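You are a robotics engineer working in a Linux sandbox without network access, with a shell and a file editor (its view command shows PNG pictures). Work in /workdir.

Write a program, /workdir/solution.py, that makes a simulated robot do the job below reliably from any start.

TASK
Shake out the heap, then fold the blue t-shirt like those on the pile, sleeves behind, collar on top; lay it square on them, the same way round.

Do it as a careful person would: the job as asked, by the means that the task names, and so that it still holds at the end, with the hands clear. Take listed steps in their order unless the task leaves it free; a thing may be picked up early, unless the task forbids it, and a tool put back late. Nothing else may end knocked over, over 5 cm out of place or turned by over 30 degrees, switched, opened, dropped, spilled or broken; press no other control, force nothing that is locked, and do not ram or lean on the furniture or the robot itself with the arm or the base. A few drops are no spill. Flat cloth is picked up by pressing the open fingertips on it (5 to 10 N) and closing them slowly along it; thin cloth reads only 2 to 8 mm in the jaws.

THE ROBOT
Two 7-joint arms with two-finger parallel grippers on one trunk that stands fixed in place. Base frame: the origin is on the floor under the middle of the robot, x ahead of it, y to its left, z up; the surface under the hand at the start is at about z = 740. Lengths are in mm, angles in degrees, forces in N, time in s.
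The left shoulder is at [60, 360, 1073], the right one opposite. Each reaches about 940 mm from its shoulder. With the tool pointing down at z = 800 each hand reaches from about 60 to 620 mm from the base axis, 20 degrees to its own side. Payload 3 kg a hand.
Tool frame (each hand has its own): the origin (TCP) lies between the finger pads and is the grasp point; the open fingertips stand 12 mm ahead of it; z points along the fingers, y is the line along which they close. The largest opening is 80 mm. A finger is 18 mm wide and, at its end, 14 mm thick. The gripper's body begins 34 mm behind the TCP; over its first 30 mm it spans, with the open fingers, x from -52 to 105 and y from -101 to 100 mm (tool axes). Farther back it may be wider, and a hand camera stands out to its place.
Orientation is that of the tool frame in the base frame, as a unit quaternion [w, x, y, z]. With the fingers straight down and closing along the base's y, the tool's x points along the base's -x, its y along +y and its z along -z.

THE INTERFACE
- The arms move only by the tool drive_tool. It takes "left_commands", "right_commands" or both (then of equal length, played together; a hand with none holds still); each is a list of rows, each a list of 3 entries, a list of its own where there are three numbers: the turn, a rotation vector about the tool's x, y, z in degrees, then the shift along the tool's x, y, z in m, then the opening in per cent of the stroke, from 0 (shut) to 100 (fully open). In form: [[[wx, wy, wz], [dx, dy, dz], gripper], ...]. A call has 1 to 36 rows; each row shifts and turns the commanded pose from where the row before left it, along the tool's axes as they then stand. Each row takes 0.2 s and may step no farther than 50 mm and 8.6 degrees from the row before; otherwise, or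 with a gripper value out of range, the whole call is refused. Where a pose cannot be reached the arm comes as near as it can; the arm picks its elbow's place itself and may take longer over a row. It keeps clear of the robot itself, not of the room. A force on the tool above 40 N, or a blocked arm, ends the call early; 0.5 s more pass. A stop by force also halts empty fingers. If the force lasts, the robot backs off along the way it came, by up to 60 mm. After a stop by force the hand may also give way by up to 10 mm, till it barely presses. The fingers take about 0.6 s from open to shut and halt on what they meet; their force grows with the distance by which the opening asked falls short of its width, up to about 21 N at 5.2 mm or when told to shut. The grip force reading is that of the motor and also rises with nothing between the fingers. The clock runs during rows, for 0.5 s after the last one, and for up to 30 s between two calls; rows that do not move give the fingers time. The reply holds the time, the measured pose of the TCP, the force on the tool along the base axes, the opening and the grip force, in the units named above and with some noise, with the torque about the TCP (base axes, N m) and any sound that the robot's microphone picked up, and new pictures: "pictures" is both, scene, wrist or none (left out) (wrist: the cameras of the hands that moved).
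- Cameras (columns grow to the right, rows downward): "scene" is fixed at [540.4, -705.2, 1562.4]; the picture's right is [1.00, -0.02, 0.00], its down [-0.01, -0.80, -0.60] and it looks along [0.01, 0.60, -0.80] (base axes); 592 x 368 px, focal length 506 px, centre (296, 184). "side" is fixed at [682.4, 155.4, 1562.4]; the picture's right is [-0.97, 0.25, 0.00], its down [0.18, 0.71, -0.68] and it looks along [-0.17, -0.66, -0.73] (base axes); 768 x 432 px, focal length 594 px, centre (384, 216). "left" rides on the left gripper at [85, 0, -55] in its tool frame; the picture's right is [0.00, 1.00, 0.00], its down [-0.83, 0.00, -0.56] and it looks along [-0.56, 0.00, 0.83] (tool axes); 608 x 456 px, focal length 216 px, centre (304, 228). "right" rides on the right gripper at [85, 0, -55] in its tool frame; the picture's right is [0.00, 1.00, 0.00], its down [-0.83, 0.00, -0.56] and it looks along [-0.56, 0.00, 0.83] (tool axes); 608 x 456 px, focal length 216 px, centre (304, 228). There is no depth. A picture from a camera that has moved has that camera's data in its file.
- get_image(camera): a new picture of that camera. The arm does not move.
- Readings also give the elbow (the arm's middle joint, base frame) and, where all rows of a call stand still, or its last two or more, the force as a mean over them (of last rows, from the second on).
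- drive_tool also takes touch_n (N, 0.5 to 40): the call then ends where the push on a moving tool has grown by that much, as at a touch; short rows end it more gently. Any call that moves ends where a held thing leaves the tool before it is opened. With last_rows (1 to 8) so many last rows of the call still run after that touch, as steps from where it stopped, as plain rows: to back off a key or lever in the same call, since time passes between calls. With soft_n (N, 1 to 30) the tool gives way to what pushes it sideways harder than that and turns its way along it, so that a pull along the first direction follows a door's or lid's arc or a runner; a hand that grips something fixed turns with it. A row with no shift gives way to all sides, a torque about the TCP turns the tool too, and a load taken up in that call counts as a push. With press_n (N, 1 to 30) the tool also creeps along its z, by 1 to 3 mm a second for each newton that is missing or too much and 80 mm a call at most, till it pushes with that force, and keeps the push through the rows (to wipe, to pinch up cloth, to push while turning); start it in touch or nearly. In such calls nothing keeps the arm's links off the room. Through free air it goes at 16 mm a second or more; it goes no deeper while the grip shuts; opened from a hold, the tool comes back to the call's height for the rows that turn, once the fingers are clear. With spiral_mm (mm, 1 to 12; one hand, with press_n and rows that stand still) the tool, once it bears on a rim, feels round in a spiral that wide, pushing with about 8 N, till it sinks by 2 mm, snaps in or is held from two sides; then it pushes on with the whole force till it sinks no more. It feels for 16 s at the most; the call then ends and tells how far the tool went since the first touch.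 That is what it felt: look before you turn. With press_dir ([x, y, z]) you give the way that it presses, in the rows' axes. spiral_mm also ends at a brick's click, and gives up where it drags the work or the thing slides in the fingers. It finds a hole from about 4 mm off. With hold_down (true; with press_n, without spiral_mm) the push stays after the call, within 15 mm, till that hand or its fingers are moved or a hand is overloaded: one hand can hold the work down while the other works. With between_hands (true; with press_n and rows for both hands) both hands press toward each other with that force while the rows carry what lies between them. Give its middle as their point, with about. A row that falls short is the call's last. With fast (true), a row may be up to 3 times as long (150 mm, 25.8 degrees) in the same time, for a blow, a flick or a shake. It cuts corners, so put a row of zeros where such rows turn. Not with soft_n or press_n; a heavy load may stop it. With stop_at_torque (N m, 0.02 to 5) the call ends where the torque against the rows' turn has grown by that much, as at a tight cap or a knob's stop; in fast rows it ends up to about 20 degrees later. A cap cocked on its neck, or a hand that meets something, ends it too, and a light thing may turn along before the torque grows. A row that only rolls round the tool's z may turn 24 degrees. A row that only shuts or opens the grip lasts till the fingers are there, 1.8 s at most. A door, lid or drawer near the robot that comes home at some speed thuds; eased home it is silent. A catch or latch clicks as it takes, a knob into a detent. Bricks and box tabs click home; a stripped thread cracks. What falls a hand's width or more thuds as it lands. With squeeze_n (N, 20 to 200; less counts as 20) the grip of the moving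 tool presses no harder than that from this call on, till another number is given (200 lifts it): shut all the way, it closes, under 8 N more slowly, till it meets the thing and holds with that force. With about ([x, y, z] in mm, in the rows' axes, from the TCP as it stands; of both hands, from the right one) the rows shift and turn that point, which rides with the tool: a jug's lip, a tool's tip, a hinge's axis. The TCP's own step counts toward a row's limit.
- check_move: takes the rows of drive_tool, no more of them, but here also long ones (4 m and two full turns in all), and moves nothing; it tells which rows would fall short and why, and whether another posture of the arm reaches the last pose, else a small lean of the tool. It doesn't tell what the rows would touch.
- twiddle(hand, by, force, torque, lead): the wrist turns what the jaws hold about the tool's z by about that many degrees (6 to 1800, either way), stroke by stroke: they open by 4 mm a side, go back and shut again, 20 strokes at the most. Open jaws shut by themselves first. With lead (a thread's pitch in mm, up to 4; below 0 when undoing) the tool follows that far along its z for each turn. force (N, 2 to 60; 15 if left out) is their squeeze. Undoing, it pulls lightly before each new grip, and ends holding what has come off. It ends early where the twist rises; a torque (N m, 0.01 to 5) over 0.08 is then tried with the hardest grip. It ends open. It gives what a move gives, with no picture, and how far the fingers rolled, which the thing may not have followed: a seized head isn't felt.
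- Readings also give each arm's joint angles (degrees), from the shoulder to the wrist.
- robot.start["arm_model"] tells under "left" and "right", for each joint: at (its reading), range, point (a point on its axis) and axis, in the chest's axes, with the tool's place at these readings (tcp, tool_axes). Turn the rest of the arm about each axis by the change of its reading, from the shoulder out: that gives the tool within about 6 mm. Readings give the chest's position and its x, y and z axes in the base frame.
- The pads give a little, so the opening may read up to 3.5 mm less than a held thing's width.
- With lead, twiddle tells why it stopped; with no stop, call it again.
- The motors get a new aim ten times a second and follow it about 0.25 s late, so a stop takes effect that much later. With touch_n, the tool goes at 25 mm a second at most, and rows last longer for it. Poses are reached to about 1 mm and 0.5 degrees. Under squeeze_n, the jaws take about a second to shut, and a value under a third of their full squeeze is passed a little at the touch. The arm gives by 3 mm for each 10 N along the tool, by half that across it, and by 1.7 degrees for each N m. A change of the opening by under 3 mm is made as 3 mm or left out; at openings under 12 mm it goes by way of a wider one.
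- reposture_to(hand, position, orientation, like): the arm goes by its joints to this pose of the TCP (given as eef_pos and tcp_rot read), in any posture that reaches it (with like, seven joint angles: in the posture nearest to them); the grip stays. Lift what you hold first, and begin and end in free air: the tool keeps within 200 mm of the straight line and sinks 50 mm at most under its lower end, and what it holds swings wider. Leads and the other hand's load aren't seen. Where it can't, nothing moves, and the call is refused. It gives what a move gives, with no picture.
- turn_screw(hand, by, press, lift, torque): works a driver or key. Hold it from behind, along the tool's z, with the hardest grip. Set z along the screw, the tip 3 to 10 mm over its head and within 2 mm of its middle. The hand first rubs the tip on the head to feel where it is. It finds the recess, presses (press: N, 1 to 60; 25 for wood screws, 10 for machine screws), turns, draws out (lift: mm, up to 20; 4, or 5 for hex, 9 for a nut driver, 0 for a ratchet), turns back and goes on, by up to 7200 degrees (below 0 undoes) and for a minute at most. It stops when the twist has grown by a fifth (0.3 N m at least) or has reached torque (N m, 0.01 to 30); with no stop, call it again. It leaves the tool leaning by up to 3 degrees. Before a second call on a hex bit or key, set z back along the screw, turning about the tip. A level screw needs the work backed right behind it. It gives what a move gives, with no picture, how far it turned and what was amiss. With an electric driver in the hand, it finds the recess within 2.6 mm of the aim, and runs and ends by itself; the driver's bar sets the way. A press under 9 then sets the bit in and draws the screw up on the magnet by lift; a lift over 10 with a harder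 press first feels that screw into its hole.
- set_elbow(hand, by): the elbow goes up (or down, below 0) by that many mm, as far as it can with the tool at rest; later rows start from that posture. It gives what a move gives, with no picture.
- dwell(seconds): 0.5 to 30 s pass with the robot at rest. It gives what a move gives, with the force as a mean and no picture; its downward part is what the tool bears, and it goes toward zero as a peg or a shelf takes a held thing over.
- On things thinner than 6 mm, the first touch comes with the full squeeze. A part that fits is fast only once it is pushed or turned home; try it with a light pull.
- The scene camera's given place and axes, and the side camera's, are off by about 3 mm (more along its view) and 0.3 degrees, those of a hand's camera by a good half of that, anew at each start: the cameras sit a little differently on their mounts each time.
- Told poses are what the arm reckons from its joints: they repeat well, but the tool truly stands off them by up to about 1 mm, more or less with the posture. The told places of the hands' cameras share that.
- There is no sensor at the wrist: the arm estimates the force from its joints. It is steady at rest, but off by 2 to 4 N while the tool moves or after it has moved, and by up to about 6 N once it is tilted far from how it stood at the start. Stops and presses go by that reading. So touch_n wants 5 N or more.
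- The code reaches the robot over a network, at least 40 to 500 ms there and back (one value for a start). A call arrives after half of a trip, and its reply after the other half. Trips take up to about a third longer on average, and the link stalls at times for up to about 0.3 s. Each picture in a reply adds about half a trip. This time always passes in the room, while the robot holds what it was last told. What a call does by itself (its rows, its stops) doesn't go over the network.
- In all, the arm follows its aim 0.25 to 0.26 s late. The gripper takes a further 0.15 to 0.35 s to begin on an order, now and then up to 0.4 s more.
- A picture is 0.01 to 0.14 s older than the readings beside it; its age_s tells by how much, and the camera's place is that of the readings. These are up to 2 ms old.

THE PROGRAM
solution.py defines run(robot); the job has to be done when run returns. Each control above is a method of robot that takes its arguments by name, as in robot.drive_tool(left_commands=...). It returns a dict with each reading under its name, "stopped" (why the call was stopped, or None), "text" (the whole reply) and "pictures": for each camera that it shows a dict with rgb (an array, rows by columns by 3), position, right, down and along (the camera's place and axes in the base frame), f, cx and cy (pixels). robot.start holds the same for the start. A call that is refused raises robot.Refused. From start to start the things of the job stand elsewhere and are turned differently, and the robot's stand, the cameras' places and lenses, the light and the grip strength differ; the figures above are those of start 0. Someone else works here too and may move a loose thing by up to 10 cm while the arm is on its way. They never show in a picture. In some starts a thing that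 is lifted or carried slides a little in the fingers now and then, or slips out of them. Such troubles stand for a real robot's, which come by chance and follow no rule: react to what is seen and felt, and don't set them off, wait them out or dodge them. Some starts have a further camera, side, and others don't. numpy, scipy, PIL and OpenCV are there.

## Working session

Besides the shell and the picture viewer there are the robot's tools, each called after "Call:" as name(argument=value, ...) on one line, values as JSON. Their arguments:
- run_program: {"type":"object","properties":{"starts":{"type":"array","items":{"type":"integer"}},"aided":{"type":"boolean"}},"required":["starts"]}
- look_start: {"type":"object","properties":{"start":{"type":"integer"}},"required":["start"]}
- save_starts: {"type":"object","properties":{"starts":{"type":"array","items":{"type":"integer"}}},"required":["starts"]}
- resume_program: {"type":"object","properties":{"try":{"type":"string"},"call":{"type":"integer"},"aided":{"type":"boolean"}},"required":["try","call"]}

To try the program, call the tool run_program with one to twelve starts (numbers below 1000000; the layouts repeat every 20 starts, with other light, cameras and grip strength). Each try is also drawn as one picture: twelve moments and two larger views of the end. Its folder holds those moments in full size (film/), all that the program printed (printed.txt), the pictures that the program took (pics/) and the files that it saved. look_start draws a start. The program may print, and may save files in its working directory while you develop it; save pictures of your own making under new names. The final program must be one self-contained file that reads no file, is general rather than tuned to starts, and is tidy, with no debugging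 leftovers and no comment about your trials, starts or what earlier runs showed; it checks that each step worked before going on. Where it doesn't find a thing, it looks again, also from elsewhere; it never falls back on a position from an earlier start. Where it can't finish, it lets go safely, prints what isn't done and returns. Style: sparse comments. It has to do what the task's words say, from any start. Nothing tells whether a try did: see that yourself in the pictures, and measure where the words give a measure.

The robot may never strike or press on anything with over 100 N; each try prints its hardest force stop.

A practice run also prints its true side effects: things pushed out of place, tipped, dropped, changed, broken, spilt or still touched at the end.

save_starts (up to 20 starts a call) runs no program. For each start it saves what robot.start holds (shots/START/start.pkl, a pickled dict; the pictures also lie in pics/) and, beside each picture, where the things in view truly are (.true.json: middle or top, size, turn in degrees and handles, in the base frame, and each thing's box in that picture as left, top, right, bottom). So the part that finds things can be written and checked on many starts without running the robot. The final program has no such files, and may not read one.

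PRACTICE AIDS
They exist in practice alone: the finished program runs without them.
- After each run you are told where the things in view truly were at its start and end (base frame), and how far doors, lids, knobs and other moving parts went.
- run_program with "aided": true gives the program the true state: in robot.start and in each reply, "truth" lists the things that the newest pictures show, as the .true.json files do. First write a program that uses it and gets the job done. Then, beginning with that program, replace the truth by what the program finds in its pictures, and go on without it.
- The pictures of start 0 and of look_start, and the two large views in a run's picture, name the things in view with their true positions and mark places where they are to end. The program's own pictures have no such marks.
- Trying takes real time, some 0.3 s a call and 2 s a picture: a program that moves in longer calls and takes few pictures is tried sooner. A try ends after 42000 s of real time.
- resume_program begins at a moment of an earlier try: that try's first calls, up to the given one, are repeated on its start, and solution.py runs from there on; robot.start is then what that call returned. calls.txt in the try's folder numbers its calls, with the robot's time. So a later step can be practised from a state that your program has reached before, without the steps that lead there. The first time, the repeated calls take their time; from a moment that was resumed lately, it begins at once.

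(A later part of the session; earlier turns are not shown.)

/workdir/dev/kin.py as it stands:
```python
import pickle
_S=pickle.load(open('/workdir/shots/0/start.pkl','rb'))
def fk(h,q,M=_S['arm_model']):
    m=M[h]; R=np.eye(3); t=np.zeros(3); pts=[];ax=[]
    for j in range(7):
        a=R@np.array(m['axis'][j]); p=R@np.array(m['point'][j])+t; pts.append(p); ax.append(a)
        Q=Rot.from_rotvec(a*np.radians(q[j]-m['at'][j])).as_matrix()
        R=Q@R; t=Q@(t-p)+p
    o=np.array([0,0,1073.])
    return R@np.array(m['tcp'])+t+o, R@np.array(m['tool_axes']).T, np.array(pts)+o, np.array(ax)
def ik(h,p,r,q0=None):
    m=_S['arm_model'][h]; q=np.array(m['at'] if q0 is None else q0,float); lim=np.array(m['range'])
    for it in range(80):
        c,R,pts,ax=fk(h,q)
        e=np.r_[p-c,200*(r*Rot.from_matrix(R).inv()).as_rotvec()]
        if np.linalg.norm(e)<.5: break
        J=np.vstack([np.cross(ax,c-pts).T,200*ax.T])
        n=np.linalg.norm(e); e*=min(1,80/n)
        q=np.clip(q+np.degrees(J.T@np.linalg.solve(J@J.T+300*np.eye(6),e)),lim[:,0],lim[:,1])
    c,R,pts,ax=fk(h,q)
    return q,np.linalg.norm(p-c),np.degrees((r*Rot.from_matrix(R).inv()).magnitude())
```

```bash
cd /workdir; ls dev; wc -l dev/*.py solution.py; cat dev/core.py
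```

```text
base.py
build.py
core.py
devlib.py
e1.py
e2.py
e3.py
fake.py
job.py
kin.py
lib.py
ortho.py
see.py
sheet.py
sheet0.py
snaps.py
t_basket.py
t_fit.py
t_flat.py
t_hover.py
t_pile0.py
t_seg.py
util.py
vis.py
x_reach.py
    78 dev/base.py
    22 dev/build.py
   194 dev/core.py
    50 dev/devlib.py
    16 dev/e1.py
    70 dev/e2.py
    77 dev/e3.py
    66 dev/fake.py
   357 dev/job.py
    21 dev/kin.py
    11 dev/lib.py
    21 dev/ortho.py
   278 dev/see.py
    11 dev/sheet.py
    10 dev/sheet0.py
    17 dev/snaps.py
    16 dev/t_basket.py
     9 dev/t_fit.py
    12 dev/t_flat.py
    12 dev/t_hover.py
    13 dev/t_pile0.py
    12 dev/t_seg.py
    21 dev/util.py
    53 dev/vis.py
    25 dev/x_reach.py
   891 solution.py
  2363 total
import contextlib
import math

import cv2
import numpy as np
from scipy.spatial.transform import Rotation as Rot

HANDS = ('left', 'right')
TABLE = 740.0
TIP = 12.0                  # fingertips ahead of the TCP
SHELF = (690.0, 1320.0)     # x and z of the wall shelf's lower front edge


def vec(*a):
    return np.array(a, float)


def norm(v):
    return np.linalg.norm(v, axis=-1)


def unit(v):
    return np.asarray(v, float) / (norm(v) + 1e-9)


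def heading(deg):
    return vec(math.cos(math.radians(deg)), math.sin(math.radians(deg)))


def bearing(v):
    return math.degrees(math.atan2(v[1], v[0]))


def across(v):
    return vec(-v[1], v[0])


def wrap(deg, half=180.0):
    return (deg + half) % (2 * half) - half


class Mishap(Exception):
    """A step did not work out; the job goes on from a new look."""


# ---------------------------------------------------------------- arms
# A pose is [x, y, z, yaw, lean of the fingers toward +x, lean toward +y].

DOWN = Rot.from_euler('y', 180, degrees=True)
LEANS = np.array([(a, b) for a in range(-30, 31, 3) for b in range(-30, 31, 3) if a * a + b * b <= 32 ** 2], float)
HAND_CORNERS = np.array([(105, 20, -34), (105, -20, -34), (-52, 20, -34), (-52, -20, -34),
                         *((x, y, -34) for x in (-28, 28) for y in (-100, -60, 60, 100))], float)


def attitude(yaw, lean):
    lean = np.asarray(lean, float)
    tilt = np.stack([lean[..., 1], -lean[..., 0], 0 * lean[..., 0]], -1)
    return Rot.from_rotvec(tilt, degrees=True) * Rot.from_euler('z', yaw, degrees=True) * DOWN


class Arms:
    def __init__(self, robot):
        self.robot = robot
        self.reply = robot.start
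        chest = np.array(robot.start['chest position'], float)
        self.shoulder = {h: chest + robot.start['arm_model'][h]['point'][1] for h in HANDS}
        self.pose = {h: np.zeros(6) for h in HANDS}
        self.grip = {h: 0.0 if self.gap(h) < 12 else min(100.0, self.gap(h) / .8) for h in HANDS}
        self.raised = lambda xy: np.full(xy.shape[:-1], TABLE)
        self.read(robot.start)

    def gap(self, hand):
        return self.reply[hand + '_finger_gap']

    def push(self, hand):
        return self.reply.get(hand + '_mean force', self.reply[hand + '_ft_force'])[2]

    def read(self, reply):
        self.reply = reply
        for h in HANDS:
            w, x, y, z = reply[h + '_tcp_rot']
            r = Rot.from_quat([x, y, z, w])
            axis = r.apply([0, 0, 1])
            lean = unit(axis[:2]) * math.degrees(math.acos(min(1.0, -axis[2])))
            yaw = bearing((r * DOWN.inv()).apply([1, 0, 0]) if norm(lean) < .01 else
                          (attitude(0, lean) * DOWN.inv()).inv().apply((r * DOWN.inv()).apply([1, 0, 0])))
            last = self.pose[h][3]
            self.pose[h] = vec(*reply[h + '_eef_pos'], last + wrap(yaw - last), *lean)

    def best_lean(self, hand, xy, z, yaw, level=False, like=(0, 0), other=None):
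        """The lean nearest to like that brings the place into reach, and by how much it still falls short.
        With level, both fingertips stay at one height; other is the place of the other hand."""
        leans = np.outer(np.arange(-30, 31, 2), heading(yaw)) if level else LEANS
        r = attitude(yaw, leans).as_matrix()
        p, axis = vec(*xy, z), r[:, :, 2]
        arm = p - 207 * axis - self.shoulder[hand]
        along = (arm * axis).sum(1)
        span = np.hypot(along, norm(arm - along[:, None] * axis) - 88)
        corners = p + np.einsum('nij,kj->nki', r, HAND_CORNERS)
        top = p - 300 * axis
        short = np.maximum.reduce([span - 700, 228 - span, (self.raised(corners[..., :2]) + 4 - corners[..., 2]).max(1),
                                   np.minimum(top[:, 0] + 75 - SHELF[0], top[:, 2] + 30 - SHELF[1]), 0 * span])
        if other is not None:
            short = np.maximum(short, min(norm(other - p[:2]) - 5, 200) - (other - top[:, :2]) @ unit(other - p[:2]))
        k = np.argmin(10 * short + norm(leans - like))
        return leans[k], short[k]

    def at(self, hand, xy, z, yaw, **kw):
        return vec(*xy, z, yaw, *self.best_lean(hand, xy, z, yaw, **kw)[0])

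    def all_at(self, places, z, **kw):
        """Poses for {hand: (place, yaw)} that keep the wrists apart."""
        return {h: self.at(h, xy, z, yaw, other=next((p[0] for k, p in places.items() if k != h), None), **kw)
                for h, (xy, yaw) in places.items()}

    def above(self, hands, height):
        z = max(self.pose[h][2] for h in hands) + height
        return self.all_at({h: (self.pose[h][:2], self.pose[h][3]) for h in hands}, z)

    def untwist(self, hand):
        """Brings an elbow that has swung far round back to where it stood at the start."""
        key = hand + '_joint angles'
        if abs(self.reply[key][2]) > 70:
            try:
                self.read(self.robot.reposture_to(hand=hand, position=self.reply[hand + '_eef_pos'],
                                                  orientation=self.reply[hand + '_tcp_rot'], like=self.robot.start[key]))
                log('  #reposture', hand, self.reply[key], self.reply['time'])  #dev
                self.calls += 1  #dev
            except self.robot.Refused:
                pass

    def plan(self):
        return Plan(self)


class Plan:
    """Collects rows for both hands and plays them."""

    def __init__(self, arms):
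        self.arms = arms
        self.track = [(dict(arms.pose), dict(arms.grip))]
        self.hands = set()

    def through(self, *points, step=46.0, ease=True):
        way, cost = [self.track[-1][0]], [0.0]
        for point in points:
            self.hands |= set(point)
            moves = [point[h] - way[-1][h] for h in point]
            cost.append(cost[-1] + max(max(norm(d[:3]) / step, norm(d[3:]) / 8.0, 1e-3) for d in moves))
            way.append({**way[-1], **point})
        n = math.ceil(cost[-1] + 2 * ease)
        speed = np.minimum(np.minimum(np.arange(1, n + 1), np.arange(n, 0, -1)) / (3.0 if ease else 1.0), 1.0)
        for c in np.cumsum(speed) / speed.sum() * cost[-1]:
            self.track.append(({h: vec(*(np.interp(c, cost, [w[h][k] for w in way]) for k in range(6))) for h in HANDS},
                               self.track[-1][1]))
        return self

    def wait(self, rows, hands=()):
        self.hands |= set(hands)
        self.track += [self.track[-1]] * rows
        return self

    def jaws(self, hands, gap, rows=0):
        """Sets the opening (mm) from the next row on."""
        self.hands |= set(hands)
        poses, grips = self.track[-1]
        nudged = {h: p + vec(0, 0, -.15 * (h in hands), 0, 0, 0) for h, p in poses.items()}
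        self.track.append((nudged, {**grips, **{h: gap / .8 for h in hands}}))
        return self.wait(rows)

    def play(self, pictures='none', again=True, **options):
        arms, rows = self.arms, {}
        for h in self.hands:
            poses = np.array([t[0][h] for t in self.track])
            rots = [attitude(p[3], p[4:]) for p in poses]
            rows[h + '_commands'] = [[(rots[i].inv() * rots[i + 1]).as_rotvec(degrees=True).tolist(),
                                      (rots[i].inv().apply(poses[i + 1, :3] - poses[i, :3]) / 1000).tolist(),
                                      self.track[i + 1][1][h]] for i in range(len(poses) - 1)]
        count = len(self.track) - 1
        for i in range(0, count, 36):
            end = min(i + 36, count)
            reply = arms.robot.drive_tool(pictures=pictures if end == count else 'none',
                                          **{k: r[i:end] for k, r in rows.items()}, **options)
            poses, arms.grip = self.track[end][0], dict(self.track[end][1])
            arms.pose = dict(poses)
            arms.read(reply)
            log_move(arms, self.hands, poses, end - i, options)  #dev
            if reply['stopped'] and 'touch_n' not in options:
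                raise Mishap('the move was stopped: ' + str(reply['stopped']))
        if not options and any(norm(arms.pose[h][:3] - poses[h][:3]) > 25 for h in self.hands):
            if again:
                return arms.plan().through({h: poses[h] for h in self.hands}).play(pictures, False)
            raise Mishap('a hand fell short of its aim')
        return reply
```

```bash
cd /workdir; cat dev/see.py
```

```text
# ---------------------------------------------------------------- pictures
# Pictures are laid onto a map of the table: rows run toward -x, columns toward -y.

RES = 2.0
CORNER = vec(1000, 420)
MAP_SIZE = (400, 620)
NEAR_EDGE = 222


def to_px(p):
    return ((CORNER - p) / RES)[..., ::-1]


def to_mm(q):
    return CORNER - RES * np.asarray(q, float)[..., ::-1]


GRID = to_mm(np.dstack(np.meshgrid(np.arange(MAP_SIZE[1]), np.arange(MAP_SIZE[0]))))


def sample(image, px):
    px = np.asarray(px, 'f4')
    flat = px.reshape(-1, px.shape[-2], 2) if px.ndim > 1 else px.reshape(1, 1, 2)
    out = cv2.remap(image, flat, None, cv2.INTER_LINEAR, borderMode=cv2.BORDER_REPLICATE)
    return out.reshape(px.shape[:-1] + image.shape[2:])


def disc(radius):
    return cv2.getStructuringElement(cv2.MORPH_ELLIPSE, (2 * radius + 1,) * 2)


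def largest(mask):
    out = np.zeros(mask.shape, 'u1')
    contours = cv2.findContours(mask.astype('u1'), cv2.RETR_EXTERNAL, cv2.CHAIN_APPROX_NONE)[0]
    if contours:
        cv2.drawContours(out, [max(contours, key=cv2.contourArea)], -1, 1, -1)
    return out


def outline(mask):
    return to_mm(max(cv2.findContours(mask, cv2.RETR_EXTERNAL, cv2.CHAIN_APPROX_NONE)[0], key=len)[:, 0])


def signed_distance(mask):
    inside, outside = (cv2.distanceTransform(m, cv2.DIST_L2, 5) for m in (mask, 1 - mask))
    return RES * (outside - inside + mask - .5).astype('f4')


class View:
    """A hand camera's picture, laid onto the level z and balanced on the table's colour."""

    def __init__(self, picture, z=TABLE + 4):
        d = np.dstack([GRID, np.full(MAP_SIZE, z)]) - picture['position']
        depth = np.maximum(d @ picture['along'], 1e-3)
        u, v = (np.clip(d @ picture[k] / depth * picture['f'] + picture[c] - .5, -9, 9e3)
                for k, c in (('right', 'cx'), ('down', 'cy')))
        self.rgb = sample(picture['rgb'], np.dstack([u, v]))
        rows, columns = picture['rgb'].shape[:2]
        framed = (u >= 1) & (u < columns - 2) & (v >= 1) & (v < rows - 2) & (GRID[..., 0] > NEAR_EDGE) & (GRID[..., 1] < 400)
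        self.seen = framed & (v < picture['cy'] + 50)    # the fingers show lower down
        tone = np.log(cv2.GaussianBlur(self.rgb.astype('f4'), (0, 0), .6) + 4)
        pool = tone[self.seen & (GRID[..., 1] < 280)][::7]
        pool = pool[pool[:, 1] >= max(np.percentile(pool[:, 1], (75, 97)) - (0, .25))] if len(pool) else np.ones((1, 3))
        r, g, b = np.moveaxis(tone - np.median(pool, 0), -1, 0)
        self.light = (r + g + b) / 3
        self.blue = self.seen & (b - r > .32)
        self.yellow = framed & (r - b > .55) & (g - b > .4) & (r > -.75)
        self.red = self.seen & (r - g > .25) & (g - b < .25)

    def shows_print(self, p):
        """Whether the yellow print of the shirt's front shows near p."""
        log('print', self.yellow[norm(GRID - p) < 110].sum() * RES ** 2)  #dev
        return self.yellow[norm(GRID - p) < 110].sum() * RES ** 2 > 400


class Cloth:
    """The blue shirt's outline on the table, as far as all views agree on it."""

    def __init__(self, *views):
        self.views = views
        self.seen = np.any([v.seen for v in views], 0)
        self.mask = self.seen.astype('u1')
        for v in views:
            blue = largest(cv2.morphologyEx(v.blue.astype('u1'), cv2.MORPH_OPEN, disc(1)))
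            motif = v.yellow & (cv2.morphologyEx(blue, cv2.MORPH_CLOSE, disc(25)) > 0)
            self.mask &= largest(cv2.morphologyEx(blue | motif, cv2.MORPH_CLOSE, disc(1))) | ~v.seen
        self.mask = largest(self.mask)
        self.area = self.mask.sum() * RES ** 2
        if self.area < 1500:
            raise Mishap('the shirt is not in view')
        self.edge = outline(self.mask)
        self.points = GRID[self.mask > 0]
        self.centre = self.points.mean(0)
        self.distance = signed_distance(self.mask)
        self.whole = not (cv2.dilate(self.mask, disc(2)) & ~self.seen & (GRID[..., 0] > NEAR_EDGE)).any()

    def outside(self, p):
        return sample(self.distance, to_px(p))

    def shift(self, view, p):
        """How far the outline near p lies from this one in a newer view."""
        if not view.blue.any():
            return math.inf
        edge = outline(largest(view.blue | view.yellow & (self.mask > 0)))
        edge = edge[(norm(edge - p) < 60) & (sample(cv2.erode(view.seen.astype('u1'), disc(2)), to_px(edge)) > 0)]
        shift = np.percentile(abs(self.outside(edge)), 70) if len(edge) else math.inf
        log('shift', shift)  #dev
        return shift

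    def corner(self, p, radius=40.0):
        """How much of a disc round p is cloth, and the way out of the cloth."""
        near = self.points[norm(self.points - p) < radius]
        return len(near) * RES ** 2 / (math.pi * radius ** 2), unit(p - near.mean(0))

    def extreme(self, p, out, radius=45.0):
        near = self.edge[norm(self.edge - p) < radius]
        if not len(near):
            return None
        reach = near @ out
        return near[reach > reach.max() - 2].mean(0)


# The shirt laid flat: across its width and up from the hem, about its middle.
HALF = vec((160, 0), (160, 246), (197, 226), (243, 312), (138, 383), (54, 420)) - (0, 210)
SHAPE = np.vstack([HALF, [(0, 198)], HALF[::-1] * (-1, 1)])
SHAPE_AT = vec(600, -200)
SHAPE_MASK = cv2.fillPoly(np.zeros(MAP_SIZE, 'u1'), [to_px(SHAPE + SHAPE_AT).round().astype('i4')], 1)
SHAPE_DISTANCE = signed_distance(SHAPE_MASK)
SHAPE_EDGE = (outline(SHAPE_MASK) - SHAPE_AT)[::8]
SIDES = (-1, 1)


def turned(p, angle):
    c, s = np.cos(angle), np.sin(angle)
    return np.stack([c * p[..., 0] - s * p[..., 1], s * p[..., 0] + c * p[..., 1]], -1)


def off_shape(p):
    return sample(SHAPE_DISTANCE, to_px(p + SHAPE_AT))


class Layout:
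    """The shirt's shape with one straight fold at the most, fitted to an outline.
    Parameters: x, y, turn, the direction across the fold, the fold's distance from the middle."""

    def __init__(self, cloth, flat=False):
        self.cloth = cloth
        self.edge = cloth.edge[np.linspace(0, len(cloth.edge) - 1, 110).astype(int)]
        rng = np.random.default_rng(0)
        q = rng.uniform(0, (0, 0, 2 * math.pi, 2 * math.pi, 260), (200 if flat else 9000, 5))
        q[:, 4] += 2000 * flat
        self.settle(q)
        for count, rounds, spread in ((240, 14, 1.0), (40, 40, .5), (6, 60, .2))[flat:]:
            q = q[np.argsort(self.misfit(q))[:count]]
            cost = self.misfit(q)
            for _ in range(rounds):
                trial = q + spread * rng.normal(size=(6,) + q.shape) * (12, 12, .08, .1, 14) * rng.random((6, count, 1))
                costs = self.misfit(trial.reshape(-1, 5)).reshape(6, count)
                better = costs.min(0) < cost
                q[better] = trial[costs.argmin(0), np.arange(count)][better]
                cost = np.minimum(cost, costs.min(0))
        self.q, self.error = q[np.argmin(cost)], cost.min()

    @staticmethod
    def beyond(p, q):
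        n = np.stack([np.cos(q[..., 3:4]), np.sin(q[..., 3:4])], -1)
        return ((p * n).sum(-1) - q[..., 4:5])[..., None], n

    def place(self, p, q=None):
        q = self.q if q is None else q
        s, n = self.beyond(p, q)
        return turned(p - 2 * np.maximum(s, 0) * n, q[..., 2:3]) + q[..., None, :2]

    def settle(self, q):
        p = self.place(SHAPE_EDGE[::2], q)
        q[:, :2] += (self.edge.max(0) + self.edge.min(0) - p.max(1) - p.min(1)) / 2

    def misfit(self, q):
        p = turned(self.edge - q[:, None, :2], -q[:, 2:3])
        s, n = self.beyond(p, q)
        off = np.maximum(s[..., 0], np.minimum(off_shape(p), off_shape(p - 2 * s * n)))
        spill = np.maximum(self.cloth.outside(self.place(SHAPE_EDGE, q)), 0)
        return np.sqrt((off ** 2).mean(1) + (spill ** 2).mean(1))

    def lies_alone(self, p):
        """Whether no distant part of the shirt lies on or under its point p."""
        s, n = self.beyond(p[None], self.q)
        return abs(s[0, 0]) < 60 or off_shape(p - 2 * s * n)[0] > 15

    def find(self, p, out):
        """Where the outline has the shirt's corner p, which points along out; None if it is covered."""
        guess, inner = self.place(np.stack([p, p - 70 * unit(out)]))
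        return self.cloth.extreme(guess, unit(guess - inner), 38) if self.lies_alone(p) else None

    def hem(self):
        found = [self.find(HALF[0] * (s, 1), vec(s, -1)) for s in SIDES]
        return found if all(p is not None for p in found) and 260 < norm(found[0] - found[1]) < 350 else None

    def cuffs(self):
        found = (self.find(HALF[3] * (s, 1), vec(s, -.1)) for s in SIDES)
        return [p for p in found if p is not None and self.cloth.corner(p)[0] < .33]


class Frame:
    """Coordinates along an axis on the table and to its left."""

    def __init__(self, origin, angle):
        self.origin, self.angle = origin, angle
        self.axes = np.stack([heading(angle), heading(angle + 90)])

    def local(self, p):
        return (p - self.origin) @ self.axes.T

    def at(self, along, left):
        return self.origin + vec(along, left) @ self.axes


class Box(Frame):
    """The rectangle round an outline, about its middle, with its axis within 45 degrees of like."""

    def __init__(self, edge, like):
        angle = min(like + np.arange(-45, 45), key=lambda a: np.ptp(Frame(edge[0], a).local(edge), axis=0).prod())
        u, sides = self.sides(Frame(edge[0], angle).local(edge))
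        super().__init__(edge[0], angle + math.degrees(np.polyfit(u, sides.mean(1), 1)[0]))
        p = self.local(edge)
        right, left = np.median(self.sides(p)[1], axis=0)
        self.origin = self.at((p[:, 0].min() + p[:, 0].max()) / 2, (left + right) / 2)
        self.length, self.width = np.ptp(p[:, 0]), left - right
        self.bulge = max(p[:, 1].max() - left, right - p[:, 1].min())

    @staticmethod
    def sides(p):
        u = p[:, 0].min() + np.ptp(p[:, 0]) * np.linspace(.15, .8, 14)
        slices = [p[abs(p[:, 0] - x) < 4, 1] for x in u]
        return u, np.array([(s.min(), s.max()) for s in slices])


def flat_frame(cloth):
    """The frame of a shirt that lies flat, about its middle and with the axis toward the hem; else None."""
    fit = Layout(cloth, flat=True)
    marks = fit.place(np.vstack([vec((160, 0), (160, 220), (175, 290), (125, 375), (54, 420)) * (s, 1) for s in SIDES]) - (0, 210))
    log('flat', fit.error, cloth.outside(marks), off_shape(turned(cloth.edge - fit.q[:2], -fit.q[2])).max())  #dev
    if fit.error > 20 or cloth.outside(marks).max() > 20 or off_shape(turned(cloth.edge - fit.q[:2], -fit.q[2])).max() > 30:
        return None
    rough = Frame(fit.q[:2], math.degrees(fit.q[2]) - 90)
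    p = rough.local(cloth.edge)
    body, neck = (rough.at(u, (lambda v: (v.min() + v.max()) / 2)(p[abs(p[:, 0] - u) < 5, 1])) for u in (110, -185))
    return Frame(neck + unit(body - neck) * 185, bearing(body - neck))


PILE_TOP = TABLE + 42
BASKET_TOP = TABLE + 62


def find_pile(picture):
    """The top shirt of the pile, with the axis toward its collar; None unless all of it is in view."""
    view = View(picture, PILE_TOP - 4)
    mask = largest(cv2.morphologyEx((view.red & (view.light > -1)).astype('u1'), cv2.MORPH_OPEN, disc(3)))
    if not 25e3 < mask.sum() * RES ** 2 < 60e3 or (cv2.dilate(mask, disc(2)) & ~view.seen).any():
        return None
    inner = cv2.erode(mask, disc(5)) > 0
    seams = cv2.morphologyEx(cv2.GaussianBlur(view.light, (0, 0), 1.2), cv2.MORPH_BLACKHAT, disc(9))[inner]
    collar = GRID[inner][seams > np.percentile(seams, 92)].mean(0)
    return Box(outline(mask), bearing(collar - GRID[inner].mean(0)))


def find_basket(picture, pile):
    """The near right corner of what stands behind the pile."""
    view = View(picture, TABLE + 30)
    edges = np.hypot(*np.gradient(cv2.GaussianBlur(view.light, (0, 0), 1.2))) > .018
    edges &= cv2.dilate((view.blue | largest(view.red)).astype('u1'), disc(14)) == 0
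    edges &= (cv2.erode(view.seen.astype('u1'), disc(3)) > 0) & (GRID[..., 0] > pile.origin[0] + 100)
    wall = GRID[largest(edges & (GRID[..., 1] < pile.origin[1] + 100)) > 0]
    if len(wall) < 500:
        return pile.origin + (140, -220)
    return wall.min(0) + (28, -5)
```

```bash
cd /workdir; cat dev/job.py
```

```text
# ---------------------------------------------------------------- the job

HOME = {'left': vec(430, 280, 1120, -50, 8, -10), 'right': vec(400, -300, 1180, 0, 0, 0)}
LOOKOUTS = ((400, -300), (540, -300), (400, -560), (420, -60))
LOW = TABLE + TIP + 12      # the TCP's height where a corner is let go
INSET = 14.0
HEM_SPAN = 2 * (HALF[0, 0] - INSET)


def up(pose, height):
    return pose + vec(0, 0, height, 0, 0, 0)


class Job:
    def __init__(self, robot):
        self.arms = Arms(robot)
        self.cloth = self.pile = self.pictures = self.lane = None
        self.tried = []

    # ------------------------------------------------------------ looking

    def go_look(self, poses):
        arms = self.arms
        low = [h for h in HANDS if arms.pose[h][2] < TABLE + 120]
        pictures = arms.plan().through(*([arms.above(low, 80)] if low else []), poses).wait(1).play('wrist')['pictures']
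        for h in HANDS:
            arms.untwist(h)
        return pictures

    def survey(self, height=4.0):
        self.cloth = None
        for xy in LOOKOUTS:
            pictures = self.go_look({**HOME, 'right': vec(*xy, *HOME['right'][2:])})
            with contextlib.suppress(Mishap):
                self.cloth, self.pictures = Cloth(View(pictures['right'], TABLE + height)), pictures
                if self.cloth.whole:
                    break
        if self.cloth is None:
            raise Mishap('the shirt is not in view')
        return self.cloth

    def measure_pile(self):
        places = [(520, 140), (440, 40), (440, 260), (620, 140)]
        if self.pile:
            places.insert(0, self.pile.origin - (50, 0))
        for xy in places:
            picture = self.go_look({**HOME, 'left': vec(*xy, 1080, 0, 0, 0)})['left']
            if pile := find_pile(picture):
                break
        else:
            raise Mishap('the pile is not in view')
        self.pile, basket = pile, find_basket(picture, pile)
        half = vec(pile.length, pile.width) / 2 + 7
        self.arms.raised = lambda xy: np.where((xy > basket).all(-1), BASKET_TOP,
                                               np.where((abs(pile.local(xy)) < half + 15).all(-1), PILE_TOP, TABLE))
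        self.lane = min(-190.0, basket[1] - 125, *(pile.at(s * half[0], -half[1])[1] - 205 for s in SIDES))
        log('pile', pile.origin, pile.angle, pile.length, pile.width, 'basket', basket, 'lane', self.lane)  #dev

    # ------------------------------------------------------------ handling

    def reaches(self, grips):
        return all(self.arms.best_lean(h, xy, LOW - 8, yaw, level=True)[1] == 0 for h, (xy, yaw) in grips.items())

    def pinch(self, grips, opening, thickness=0.0, leeway=16.0, tilt=(0, 0)):
        """Pinches the cloth at {hand: (place, yaw)}, after a last look that it still lies there."""
        arms = self.arms
        z = TABLE + TIP + 7 + thickness
        pictures = arms.plan().jaws(grips, opening).through(arms.all_at(grips, z + 95)).play('wrist')['pictures']
        for h, (xy, _) in grips.items():
            if self.cloth.shift(View(pictures[h], TABLE + 4 + thickness), xy) > leeway:
                raise Mishap('the shirt has moved')
        arms.plan().through({h: p + (0, 0, 0, 0, *tilt) for h, p in arms.all_at(grips, z, level=True).items()}).play()
        for _ in range(4):
            before = dict(arms.pose)
            arms.plan().wait(4, grips).play(press_n=8)
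            if all(arms.push(h) > 5.5 or before[h][2] - arms.pose[h][2] < 1.5 for h in grips):
                break
        arms.plan().jaws(grips, 0, rows=4).play()
        self.check_hold(grips)

    def check_hold(self, hands):
        if any(self.arms.gap(h) < 1.0 for h in hands):
            raise Mishap('the cloth is not in the jaws')

    def let_go(self, hands, onward=(0, 0)):
        """Opens the jaws and leaves; going onward first wipes the curl out of the cloth's end."""
        arms, plan = self.arms, self.arms.plan()
        places = {h: (arms.pose[h][:2] + onward, arms.pose[h][3]) for h in hands}
        z = max(arms.pose[h][2] for h in hands)
        if any(onward):
            plan.jaws(hands, 22, rows=3).jaws(hands, 50).through(arms.all_at(places, z + 4), step=25)
        else:
            plan.jaws(hands, 50, rows=4)
        plan.through(arms.all_at(places, z + 110)).play()

    def shake(self, hands):
        rest = {h: self.arms.pose[h] for h in hands}
        plan = self.arms.plan()
        for poses in ({h: up(p, 70) for h, p in rest.items()}, rest) * 2:
            plan.through(poses, step=140, ease=False).wait(1)
        plan.play(fast=True)
        self.check_hold(hands)

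    def line(self):
        """The middle between the hands, their distance, and the direction from the right to the left one."""
        left, right = (self.arms.pose[h][:2] for h in HANDS)
        return (left + right) / 2, norm(left - right), 90 + wrap(bearing(left - right) - 90)

    def pair(self, centre, z, span, azimuth=90.0, like=(0, 0)):
        """Poses of both hands, turned along with the line between them."""
        turn = azimuth - self.line()[2]
        return self.arms.all_at({h: (centre + s * span / 2 * heading(azimuth), self.arms.pose[h][3] + turn)
                                 for h, s in zip(HANDS, (1, -1))}, z, like=like)

    def hoist(self, centre, z, span, azimuth=90.0):
        """The way up from where the hands are, turning as they rise."""
        start, gap, angle = self.line()
        z0 = self.arms.pose['right'][2]
        return [self.pair(start + (centre - start) * k ** 2, z0 + (z - z0) * k, gap + (span - gap) * k,
                          angle + (azimuth - angle) * k) for k in (.25, .5, .75, 1)]

    @staticmethod
    def two_grips(left, right):
        azimuth = 90 + wrap(bearing(left - right) - 90)
        return {'left': (left, azimuth - 180), 'right': (right, azimuth)}

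    def corner_grips(self, corners, inset):
        left, right = sorted(corners, key=lambda p: -p[1])
        return self.two_grips(*(p - inset * self.cloth.corner(p)[1] for p in (left, right)))

    # ------------------------------------------------------------ shaking out

    def open_heap(self, cuffs):
        """Shakes the shirt out by a corner, drags it out long and takes its far end with the other hand."""
        arms = self.arms
        self.cloth = cloth = Cloth(*self.cloth.views, View(self.pictures['left']))

        def grip(p):
            out = cloth.corner(p)[1]
            return p - 18 * out, wrap(bearing(out), 90)

        tips = cuffs + sorted(cloth.edge[::3], key=lambda p: cloth.corner(p)[0] - norm(p - cloth.centre) / 1000
                              + (p[0] > 700) + .3 * any(norm(p - q) < 60 for q in self.tried))
        tip = next((p for p in tips if self.reaches({'right': grip(p)})), None)
        if tip is None:
            raise Mishap('the shirt is out of reach')
        snap('heap', cloth, dots=[tip])  #dev
        place, yaw = grip(tip)
        self.tried = [tip]
        self.pinch({'right': (place, yaw)}, 36, leeway=25)
        yaw = -90 if heading(yaw) @ (tip - place) > 0 else 90
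        arms.plan().through(arms.above(['right'], 120), {'right': vec(410, -70, 1270, yaw, 0, 0)}).play()
        self.shake(['right'])
        arms.plan().wait(2).through({'right': vec(450, -690, LOW + 10, yaw, 0, 0)},
                                    ).play()
        self.check_hold(['right'])

        picture = arms.plan().through({'left': vec(420, -150, 1020, -70, 0, 0)}).wait(1).play('wrist')['pictures']['left']
        self.cloth = cloth = Cloth(View(picture, TABLE + 8))
        tip = cloth.edge[np.argmax(norm(cloth.edge - arms.pose['right'][:2]))]
        snap('dragged', cloth, dots=[tip])  #dev
        out = cloth.corner(tip, 50)[1]
        grips = {'left': (tip - 14 * out, np.clip(bearing(out), 45, 135) - 180)}
        if not self.reaches(grips):
            raise Mishap('the shirt did not fall open')
        self.pinch(grips, 35, leeway=25)
        self.lay_wide(self.line()[1] + 10)

    def lay_wide(self, span):
        """Shakes what both hands hold by its far ends and lays it down, away from the robot."""
        y = self.lane + 140 - span / 2
        self.arms.plan().through(*self.hoist(vec(300, y), 1130, span)).play()
        self.shake(HANDS)
        self.arms.plan().wait(2).through(*(self.pair(vec(x, y), z, span)
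                                           for x, z in ((330, 1060), (600, 795), (650, LOW)))).play()
        self.tried = [self.arms.pose[h][:2] for h in HANDS]
        self.let_go(HANDS)

    def lay_by_hem(self, grips):
        """Lays the shirt on its front, the collar toward the robot."""
        arms = self.arms
        self.pinch(grips, 34)
        for _ in range(2):
            arms.plan().through(*self.hoist(vec(235, self.lane), 1210, HEM_SPAN)).play()
            self.shake(HANDS)
            pictures = arms.plan().wait(3).through(self.pair(vec(550, self.lane), 890, HEM_SPAN)).play('wrist')['pictures']
            if not any(View(pictures[h]).shows_print(vec(420, self.lane)) for h in HANDS):
                break
            self.change_hands()
        else:
            raise Mishap('the shirt would not turn over')
        far = 700 if VAR % 3 == 0 else 685
        arms.plan().through(*(self.pair(vec(x, self.lane), z, HEM_SPAN) for x, z in ((far - 35, 790), (far, LOW)))).play()
        self.let_go(HANDS)

    def change_hands(self):
        """Puts the hem down crosswise and takes each corner with the other hand."""
        arms, azimuth = self.arms, -10.0
        end = vec(450, self.lane + 120)
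        start = end - 130 * heading(azimuth + 90)
        arms.plan().through(*self.hoist(start, 1180, HEM_SPAN, azimuth)).play()
        arms.plan().through(self.pair(start, 880, HEM_SPAN, azimuth), self.pair(end, LOW, HEM_SPAN, azimuth)).play()
        places = [arms.pose[h][:2] for h in HANDS]
        self.let_go(HANDS)
        cloth = self.survey()
        frame = Frame(end, azimuth)
        far, near = (cloth.extreme(p, unit(vec(s, 1) @ frame.axes), 60) for p, s in zip(places, (1, -1)))
        snap('crosswise', cloth, dots=[far, near])  #dev
        if far is None or near is None:
            raise Mishap('the hem is not where it was laid')
        self.pinch(self.two_grips(*(p - INSET * vec(s, 1) @ frame.axes for p, s in ((near, -1), (far, 1)))), 34)

    def spread(self):
        """Works on the shirt till it lies flat on its front; gives its frame, with the axis toward the hem."""
        for turn in range(10):
            cloth = self.survey()
            frame = flat_frame(cloth) if turn else None
            if frame and abs(frame.angle) < 20 and not cloth.views[0].shows_print(frame.at(-75, 0)):
                snap('flat', cloth, [[frame.at(-v, u) for u, v in SHAPE]])  #dev
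                return frame
            layout = Layout(cloth)
            hem, cuffs = (layout.hem(), layout.cuffs()) if turn and layout.error < 18 else (None, [])
            log('layout', layout.error, hem is not None, len(cuffs))  #dev
            snap('layout', cloth, [layout.place(SHAPE_EDGE)], hem or cuffs)  #dev
            if hem and layout.error < 15 and self.reaches(grips := self.corner_grips(hem, INSET * 1.4)):
                self.lay_by_hem(grips)
            elif len(cuffs) == 2 and norm(cuffs[0] - cuffs[1]) > 220 and self.reaches(grips := self.corner_grips(cuffs, 18)):
                self.pinch(grips, 36)
                self.lay_wide(430)
            else:
                self.open_heap(cuffs)
        raise Mishap('the shirt would not lie flat')

    # ------------------------------------------------------------ folding

    def turn_over(self, place, to, yaw, wipe):
        arms = self.arms
        self.pinch({'right': (place, yaw)}, 28)
        rise = .4 * norm(to - place)
        way = [arms.at('right', place + (to - place) * (1 - math.cos(a)) / 2, LOW + 3 + rise * math.sin(a), yaw)
               for a in np.linspace(0, math.pi, 9)[1:]]
        arms.plan().through(*({'right': p} for p in way), step=32).play()
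        self.check_hold(['right'])
        self.let_go(['right'], wipe * unit(to - place))

    def fold_sides(self, frame):
        half = self.pile.width / 2 + 5
        for side in (1, -1):
            corner = self.cloth.extreme(frame.at(210, side * 160), unit(vec(1, side) @ frame.axes), 60)
            cuff = self.cloth.extreme(frame.at(-102, side * 230), side * frame.axes[1], 70)
            if corner is None or cuff is None:
                raise Mishap('the shirt does not lie flat')
            u, v = frame.local(corner) - (INSET + 2, side * INSET)
            self.turn_over(frame.at(u, v), frame.at(u - 6, v - side * 112), frame.angle, 40)
            if VAR % 4 > 1: snap('hemfold', self.survey())  #dev
            else: self.survey()  #dev
            cuff = self.cloth.extreme(cuff, side * frame.axes[1], 50)
            u, v = frame.local(cuff - 17 * self.cloth.corner(cuff)[1])
            slack = max(0, 222 - side * v) / 2 * (self.cloth.corner(cuff)[0] < .33)
            log('sleeve', side, u, v, slack)  #dev
            self.turn_over(frame.at(u, v), frame.at(u, side * (2 * half - slack) - v), frame.angle + 90 * side * (VAR % 2), 0 if VAR % 2 else 50)
            self.survey(8)
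            snap('side', self.cloth, [[frame.at(a * 210, b * half) for a, b in ((1, 1), (1, -1), (-1, -1), (-1, 1))]])  #dev
        strip = Box(self.cloth.edge, frame.angle)
        log('strip', strip.origin, strip.angle, strip.length, strip.width, strip.bulge)  #dev
        return strip

    def end_grips(self, box, along):
        return self.two_grips(box.at(along, 75), box.at(along, -75))

    def carry(self, frame, way, span, pictures='none', step=32):
        """Moves the pair of hands through (along, height of the TCP) in the frame."""
        reply = self.arms.plan().through(*(self.pair(frame.at(u, 0), z, span, frame.angle + 90) for u, z in way), step=step).play(pictures)
        self.check_hold(HANDS)
        return reply

    def fold_half_a(self, strip):
        """Lays the shoulders on the hem."""
        start = 26 - strip.length / 2
        p = strip.local(self.cloth.edge)
        hem = np.median(p[(p[:, 0] > 0) & (abs(p[:, 1]) < 50), 0])
        self.pinch(self.end_grips(strip, start), 32, thickness=2, leeway=22)
        goal = hem - 8
        d = goal - start
        self.carry(strip, [(start + d * (1 - math.cos(a)) / 2, LOW + 14 + .4 * d * math.sin(a)) for a in np.linspace(0, math.pi, 9)[1:]], 150)
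        self.let_go(HANDS, 25 * strip.axes[0])

    def fold_half_b(self, strip):
        """Lays the hem on the shoulders."""
        p = strip.local(self.cloth.edge)
        end = np.median(p[(p[:, 0] > 0) & (abs(p[:, 1]) < 50), 0]) - INSET - 4
        self.pinch(self.end_grips(strip, end), 36, thickness=4, leeway=25)
        pictures = self.carry(strip, [(end - back, LOW + z) for back, z in ((10, 70), (25, 140), (50, 200))], 150, 'wrist')['pictures']
        cloth = Cloth(*(View(pictures[h]) for h in HANDS))
        p = strip.local(cloth.edge)
        neck = p[:, 0].min()
        sides = p[abs(p[:, 0] - neck - 60) < 10, 1]
        middle = (sides.min() + sides.max()) / 2
        log('neck', neck, middle, -strip.length / 2)  #dev
        frame = Frame(strip.at(neck + 30 + INSET + 4, middle), strip.angle)
        self.carry(frame, [(u, LOW + z) for u, z in ((190, 190), (110, 140), (40, 75), (0, 12))], 150)
        self.let_go(HANDS, -35 * strip.axes[0])

    def fold_half(self, strip):
        (self.fold_half_a if VAR % 3 == 0 else self.fold_half_b)(strip)
        pack = Box(self.survey(14).edge, strip.angle)
        snap('half', self.cloth)  #dev
        log('pack', pack.origin, pack.angle, pack.length, pack.width, pack.bulge)  #dev
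        return pack

    def stack(self, pack):
        """Takes the folded shirt by one end and lays it on the pile."""
        arms, pile = self.arms, self.pile
        end = 1 if VAR % 3 == 2 else -1
        by_collar = VAR % 3 == 1
        grip = 42 if by_collar else 16
        start = end * (pack.length / 2 - grip)
        self.pinch(self.end_grips(pack, start), 44, thickness=8, leeway=25, tilt=-end * 5 * pack.axes[0])
        hang = pack.length - grip
        self.carry(pack, [(start - end * ahead, LOW + z) for ahead, z in ((15, 70), (70, 160), (110, hang + 80))], 150, 'both')
        way = 1 if by_collar else -1
        goal = way * (pack.length / 2 - grip)
        self.carry(pile, [(goal - way * (hang + (60 if by_collar else 35)), PILE_TOP + TIP + hang + 20)], 150, 'both')
        self.carry(pile, [(goal - way * before, PILE_TOP + TIP + z) for before, z in ((40, 45), (0, 18))], 150, 'both', 25)
        self.let_go(HANDS, way * 30 * pile.axes[0] * by_collar)
        picture = self.go_look({**HOME, 'left': vec(*(pile.origin - (20, 0)), 1080, 0, 0, 0)})['left']
        self.cloth = Cloth(View(picture, PILE_TOP + 10))
        top = Box(self.cloth.edge, pile.angle)
        snap('end', self.cloth, [[pile.at(a * 229 / 2, b * 189 / 2) for a, b in ((1, 1), (1, -1), (-1, -1), (-1, 1))]])  #dev
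        log('top', pile.local(top.origin), top.angle - pile.angle, top.length, top.width, top.bulge)  #dev

    def put_down(self):
        """After a mishap: lowers whatever is still held and opens the jaws."""
        arms = self.arms
        holding = [h for h in HANDS if arms.grip[h] == 0]
        if holding:
            drop = min(arms.pose[h][2] for h in holding) - LOW - 70
            if drop > 0:
                arms.plan().through({h: arms.at(h, np.clip(arms.pose[h][:2], (380, -650), (650, 300)), arms.pose[h][2] - drop, arms.pose[h][3])
                                     for h in holding}).play()
            self.let_go(holding)


def run(robot):
    job = Job(robot)
    for _ in range(4):
        try:
            job.put_down()
            job.measure_pile()
            strip = job.fold_sides(job.spread())
            job.stack(job.fold_half(strip))
            return
        except Mishap as mishap:
            log('MISHAP', mishap)  #dev
            if job.arms.reply['time'] > 150: return  #dev
```

```bash
cd /workdir; cat dev/devlib.py dev/build.py dev/snaps.py dev/t_flat.py dev/lib.py
```

```text
import os, time, json, traceback
T0 = time.time()
NO = int(os.getcwd().split('start')[-1].split('_')[0]) if 'start' in os.getcwd() else int(os.environ.get('NO', 0))
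SNAPS = [0]
VAR = NO // 20 % 12
LIMIT = 300


class TimeUp(Exception): pass


def log(*a):
    with open('log.txt', 'a') as f:
        print(*[np.round(np.float64(x), 1).tolist() if isinstance(x, (np.ndarray, float, np.floating)) else x for x in a], file=f)


def log_move(arms, hands, poses, n, options):
    r = arms.reply
    arms.calls = getattr(arms, 'calls', 0) + 1
    s = ' | '.join(f"{h[0]} {arms.pose[h].round().astype(int).tolist()} err {(arms.pose[h] - poses[h])[:3].round().astype(int).tolist()} gap {arms.gap(h)} j3 {r[h + '_joint angles'][2]:.0f} F {np.round(r[h + '_ft_force']).astype(int).tolist()}" for h in sorted(hands))
    log(f"  #{arms.calls} [{r['time']:.1f} real {time.time() - T0:.0f}] n={n} {s} {options or ''} {r['stopped'] or ''}")
    if r['time'] > LIMIT: raise TimeUp
    extra = [l for l in r['text'].split('\n') if not l.startswith(('left_', 'right_', 'chest', 'time', 'stops so far'))]
    if max(norm((arms.pose[h] - poses[h])[:3]) for h in hands) > 12: extra.append([r[h + '_joint angles'] for h in HANDS])
    if extra: log('     TEXT', extra)
    for t in r.get('truth') or []:
        if t['name'].startswith('blue'):
            u = str([np.round(t[k]).astype(int).tolist() for k in ('own_corners', 'neck', 'size', 'top_z') if k in t])
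            if u != getattr(arms, 'told', ''): log('  #   truth', u)
            arms.told = u


def snap(name, cloth, lines=(), dots=()):
    im = cloth.views[0].rgb.copy()
    im = np.clip(im * (200 / np.percentile(im[cloth.views[0].seen], 80)), 0, 255).astype('u1')
    cv2.drawContours(im, cv2.findContours(cloth.mask, 0, 1)[0], -1, (255, 0, 0), 1)
    for l in lines:
        cv2.polylines(im, [to_px(np.asarray(l)).round().astype('i4')], True, (0, 255, 0), 1)
    for p in dots:
        if p is not None: cv2.circle(im, tuple(to_px(p).round().astype(int).tolist()), 4, (255, 0, 255), 1)
    SNAPS[0] += 1
    cv2.imwrite(f'm{SNAPS[0]:02d}_{name}.png', im[..., ::-1])


def load_pic(path):
    p = {k: np.array(v) if isinstance(v, list) else v for k, v in json.load(open(path[:-4] + '.json')).items()}
    p['rgb'] = cv2.imread(path)[..., ::-1].copy()
    return p
import sys,re
final='--final' in sys.argv
rd=lambda n:open(f'/workdir/dev/{n}.py').read()
s=rd('core')+rd('see')+('' if final else rd('devlib'))+rd('job')
if final: s=''.join(l for l in s.splitlines(True) if not l.rstrip().endswith('#dev'))
else:
    extra=[a for a in sys.argv[1:] if not a.startswith('-')]
    for e in extra: s+='\n\n'+rd(e)
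    s+='''

_run = run


def run(robot):
    try:
        _run(robot)
    except TimeUp:
        log('TIME UP')
    except Exception:
        log(traceback.format_exc()); print(traceback.format_exc()[-300:])
'''
open('/workdir/solution.py','w').write(s)
"""snaps.py RUN [starts] [-k pattern] : one row per start with its m*.png"""
exec(open('/workdir/dev/lib.py').read())
a=sys.argv[1:]; pat=''; sc=.5; box=(200,780,-620,120); cols=0
if '-k' in a: i=a.index('-k'); pat=a[i+1]; del a[i:i+2]
if '-s' in a: i=a.index('-s'); sc=float(a[i+1]); del a[i:i+2]
if '-c' in a: i=a.index('-c'); cols=int(a[i+1]); del a[i:i+2]
if '-b' in a: i=a.index('-b'); box=eval(a[i+1]); del a[i:i+2]
import re
rows=[]
for d in runs(a[0]):
    n=d.split('start')[-1]
    if a[1:] and n not in a[1:]: continue
    rows.append([label(crop(cv2.imread(f),*box,sc),n+' '+os.path.basename(f)[1:-4]) for f in sorted(glob.glob(d+'/m*.png')) if re.search(pat,os.path.basename(f))])
rows=[r for r in rows if r]
if cols: tile([i for r in rows for i in r],cols)
else:
    n=max(map(len,rows)); tile([i for r in rows for i in r+[r[0]*0]*(n-len(r))],n)
exec(open('/workdir/dev/lib.py').read())
os.chdir('/tmp'); 
def log(*a): pass
for d in runs(sys.argv[1]):
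    out=[]
    for f in sorted(glob.glob(d+'/pics/*right.png'))[2:]:
        p=load_pic(f)
        if abs(p['position'][2]-1235)>5 or abs(p['position'][0]-315)>8 or abs(p['position'][1]+300)>8: continue
        c=Cloth(View(p))
        if c.area>125e3: fr=flat_frame(c); out.append('F%d'%fr.angle if fr else 'notflat')
        elif c.area>70e3: L=Layout(c); out.append('%.0f/%s%d'%(L.error,'H' if L.hem() else '',len(L.cuffs())))
    print(d[-2:],*out)
exec(''.join(open(f'/workdir/dev/{n}.py').read() for n in ('core','see','devlib')))
import glob,sys
def crop(im,x0,x1,y0,y1,sc=1):
    a,b=to_px(vec(x1,y1)).astype(int),to_px(vec(x0,y0)).astype(int)
    return cv2.resize(im[a[1]:b[1],a[0]:b[0]],None,fx=sc,fy=sc,interpolation=cv2.INTER_CUBIC if sc>1 else cv2.INTER_AREA)
def tile(ims,cols,out='/workdir/view/a.png'):
    ims=list(ims)
    while len(ims)%cols: ims.append(ims[0]*0)
    cv2.imwrite(out,np.vstack([np.hstack(ims[i:i+cols]) for i in range(0,len(ims),cols)]))
def label(im,t): cv2.putText(im,t,(3,13),0,.45,(0,0,255),1); return im
def runs(r): return sorted(glob.glob(f'/workdir/runs/{r}_start*'),key=lambda d:int(d.split('start')[-1]))
```

```bash
cd /workdir; sed -i 's/unit(guess - inner), 38)/unit(guess - inner), 45)/; s/self.cloth.corner(p)\[0\] < .33\]/self.cloth.corner(p)[0] < .36]/' dev/see.py; python3 dev/t_flat.py 006; python3 dev/build.py; python3 dev/fake.py 11 | tail -3
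```

```text
20 13/1 26/H0 26/H0 26/H0 6/2 11/H2 14/2
21 14/1 27/1 13/2 11/H2
22 4/H2 F1 notflat 5/1 8/1 14/1
23 5/H2 F1 notflat 6/1 10/1 15/0
24 10/H2 F1 F1 F1 5/2
25 23/H1 5/2 11/H2 22/H0
26 7/H2 F-1 13/1 8/1 8/1 13/0 14/1
27 8/H2 F0 F0 F1 notflat 9/0 9/0 13/0
28 9/H2 F2 10/1 5/1 14/0 13/0
31 11/H2
36 17/2 4/2 12/H2
39 8/H2 F3 F2 F4 F3
time 231.3999999999999 state 11
```

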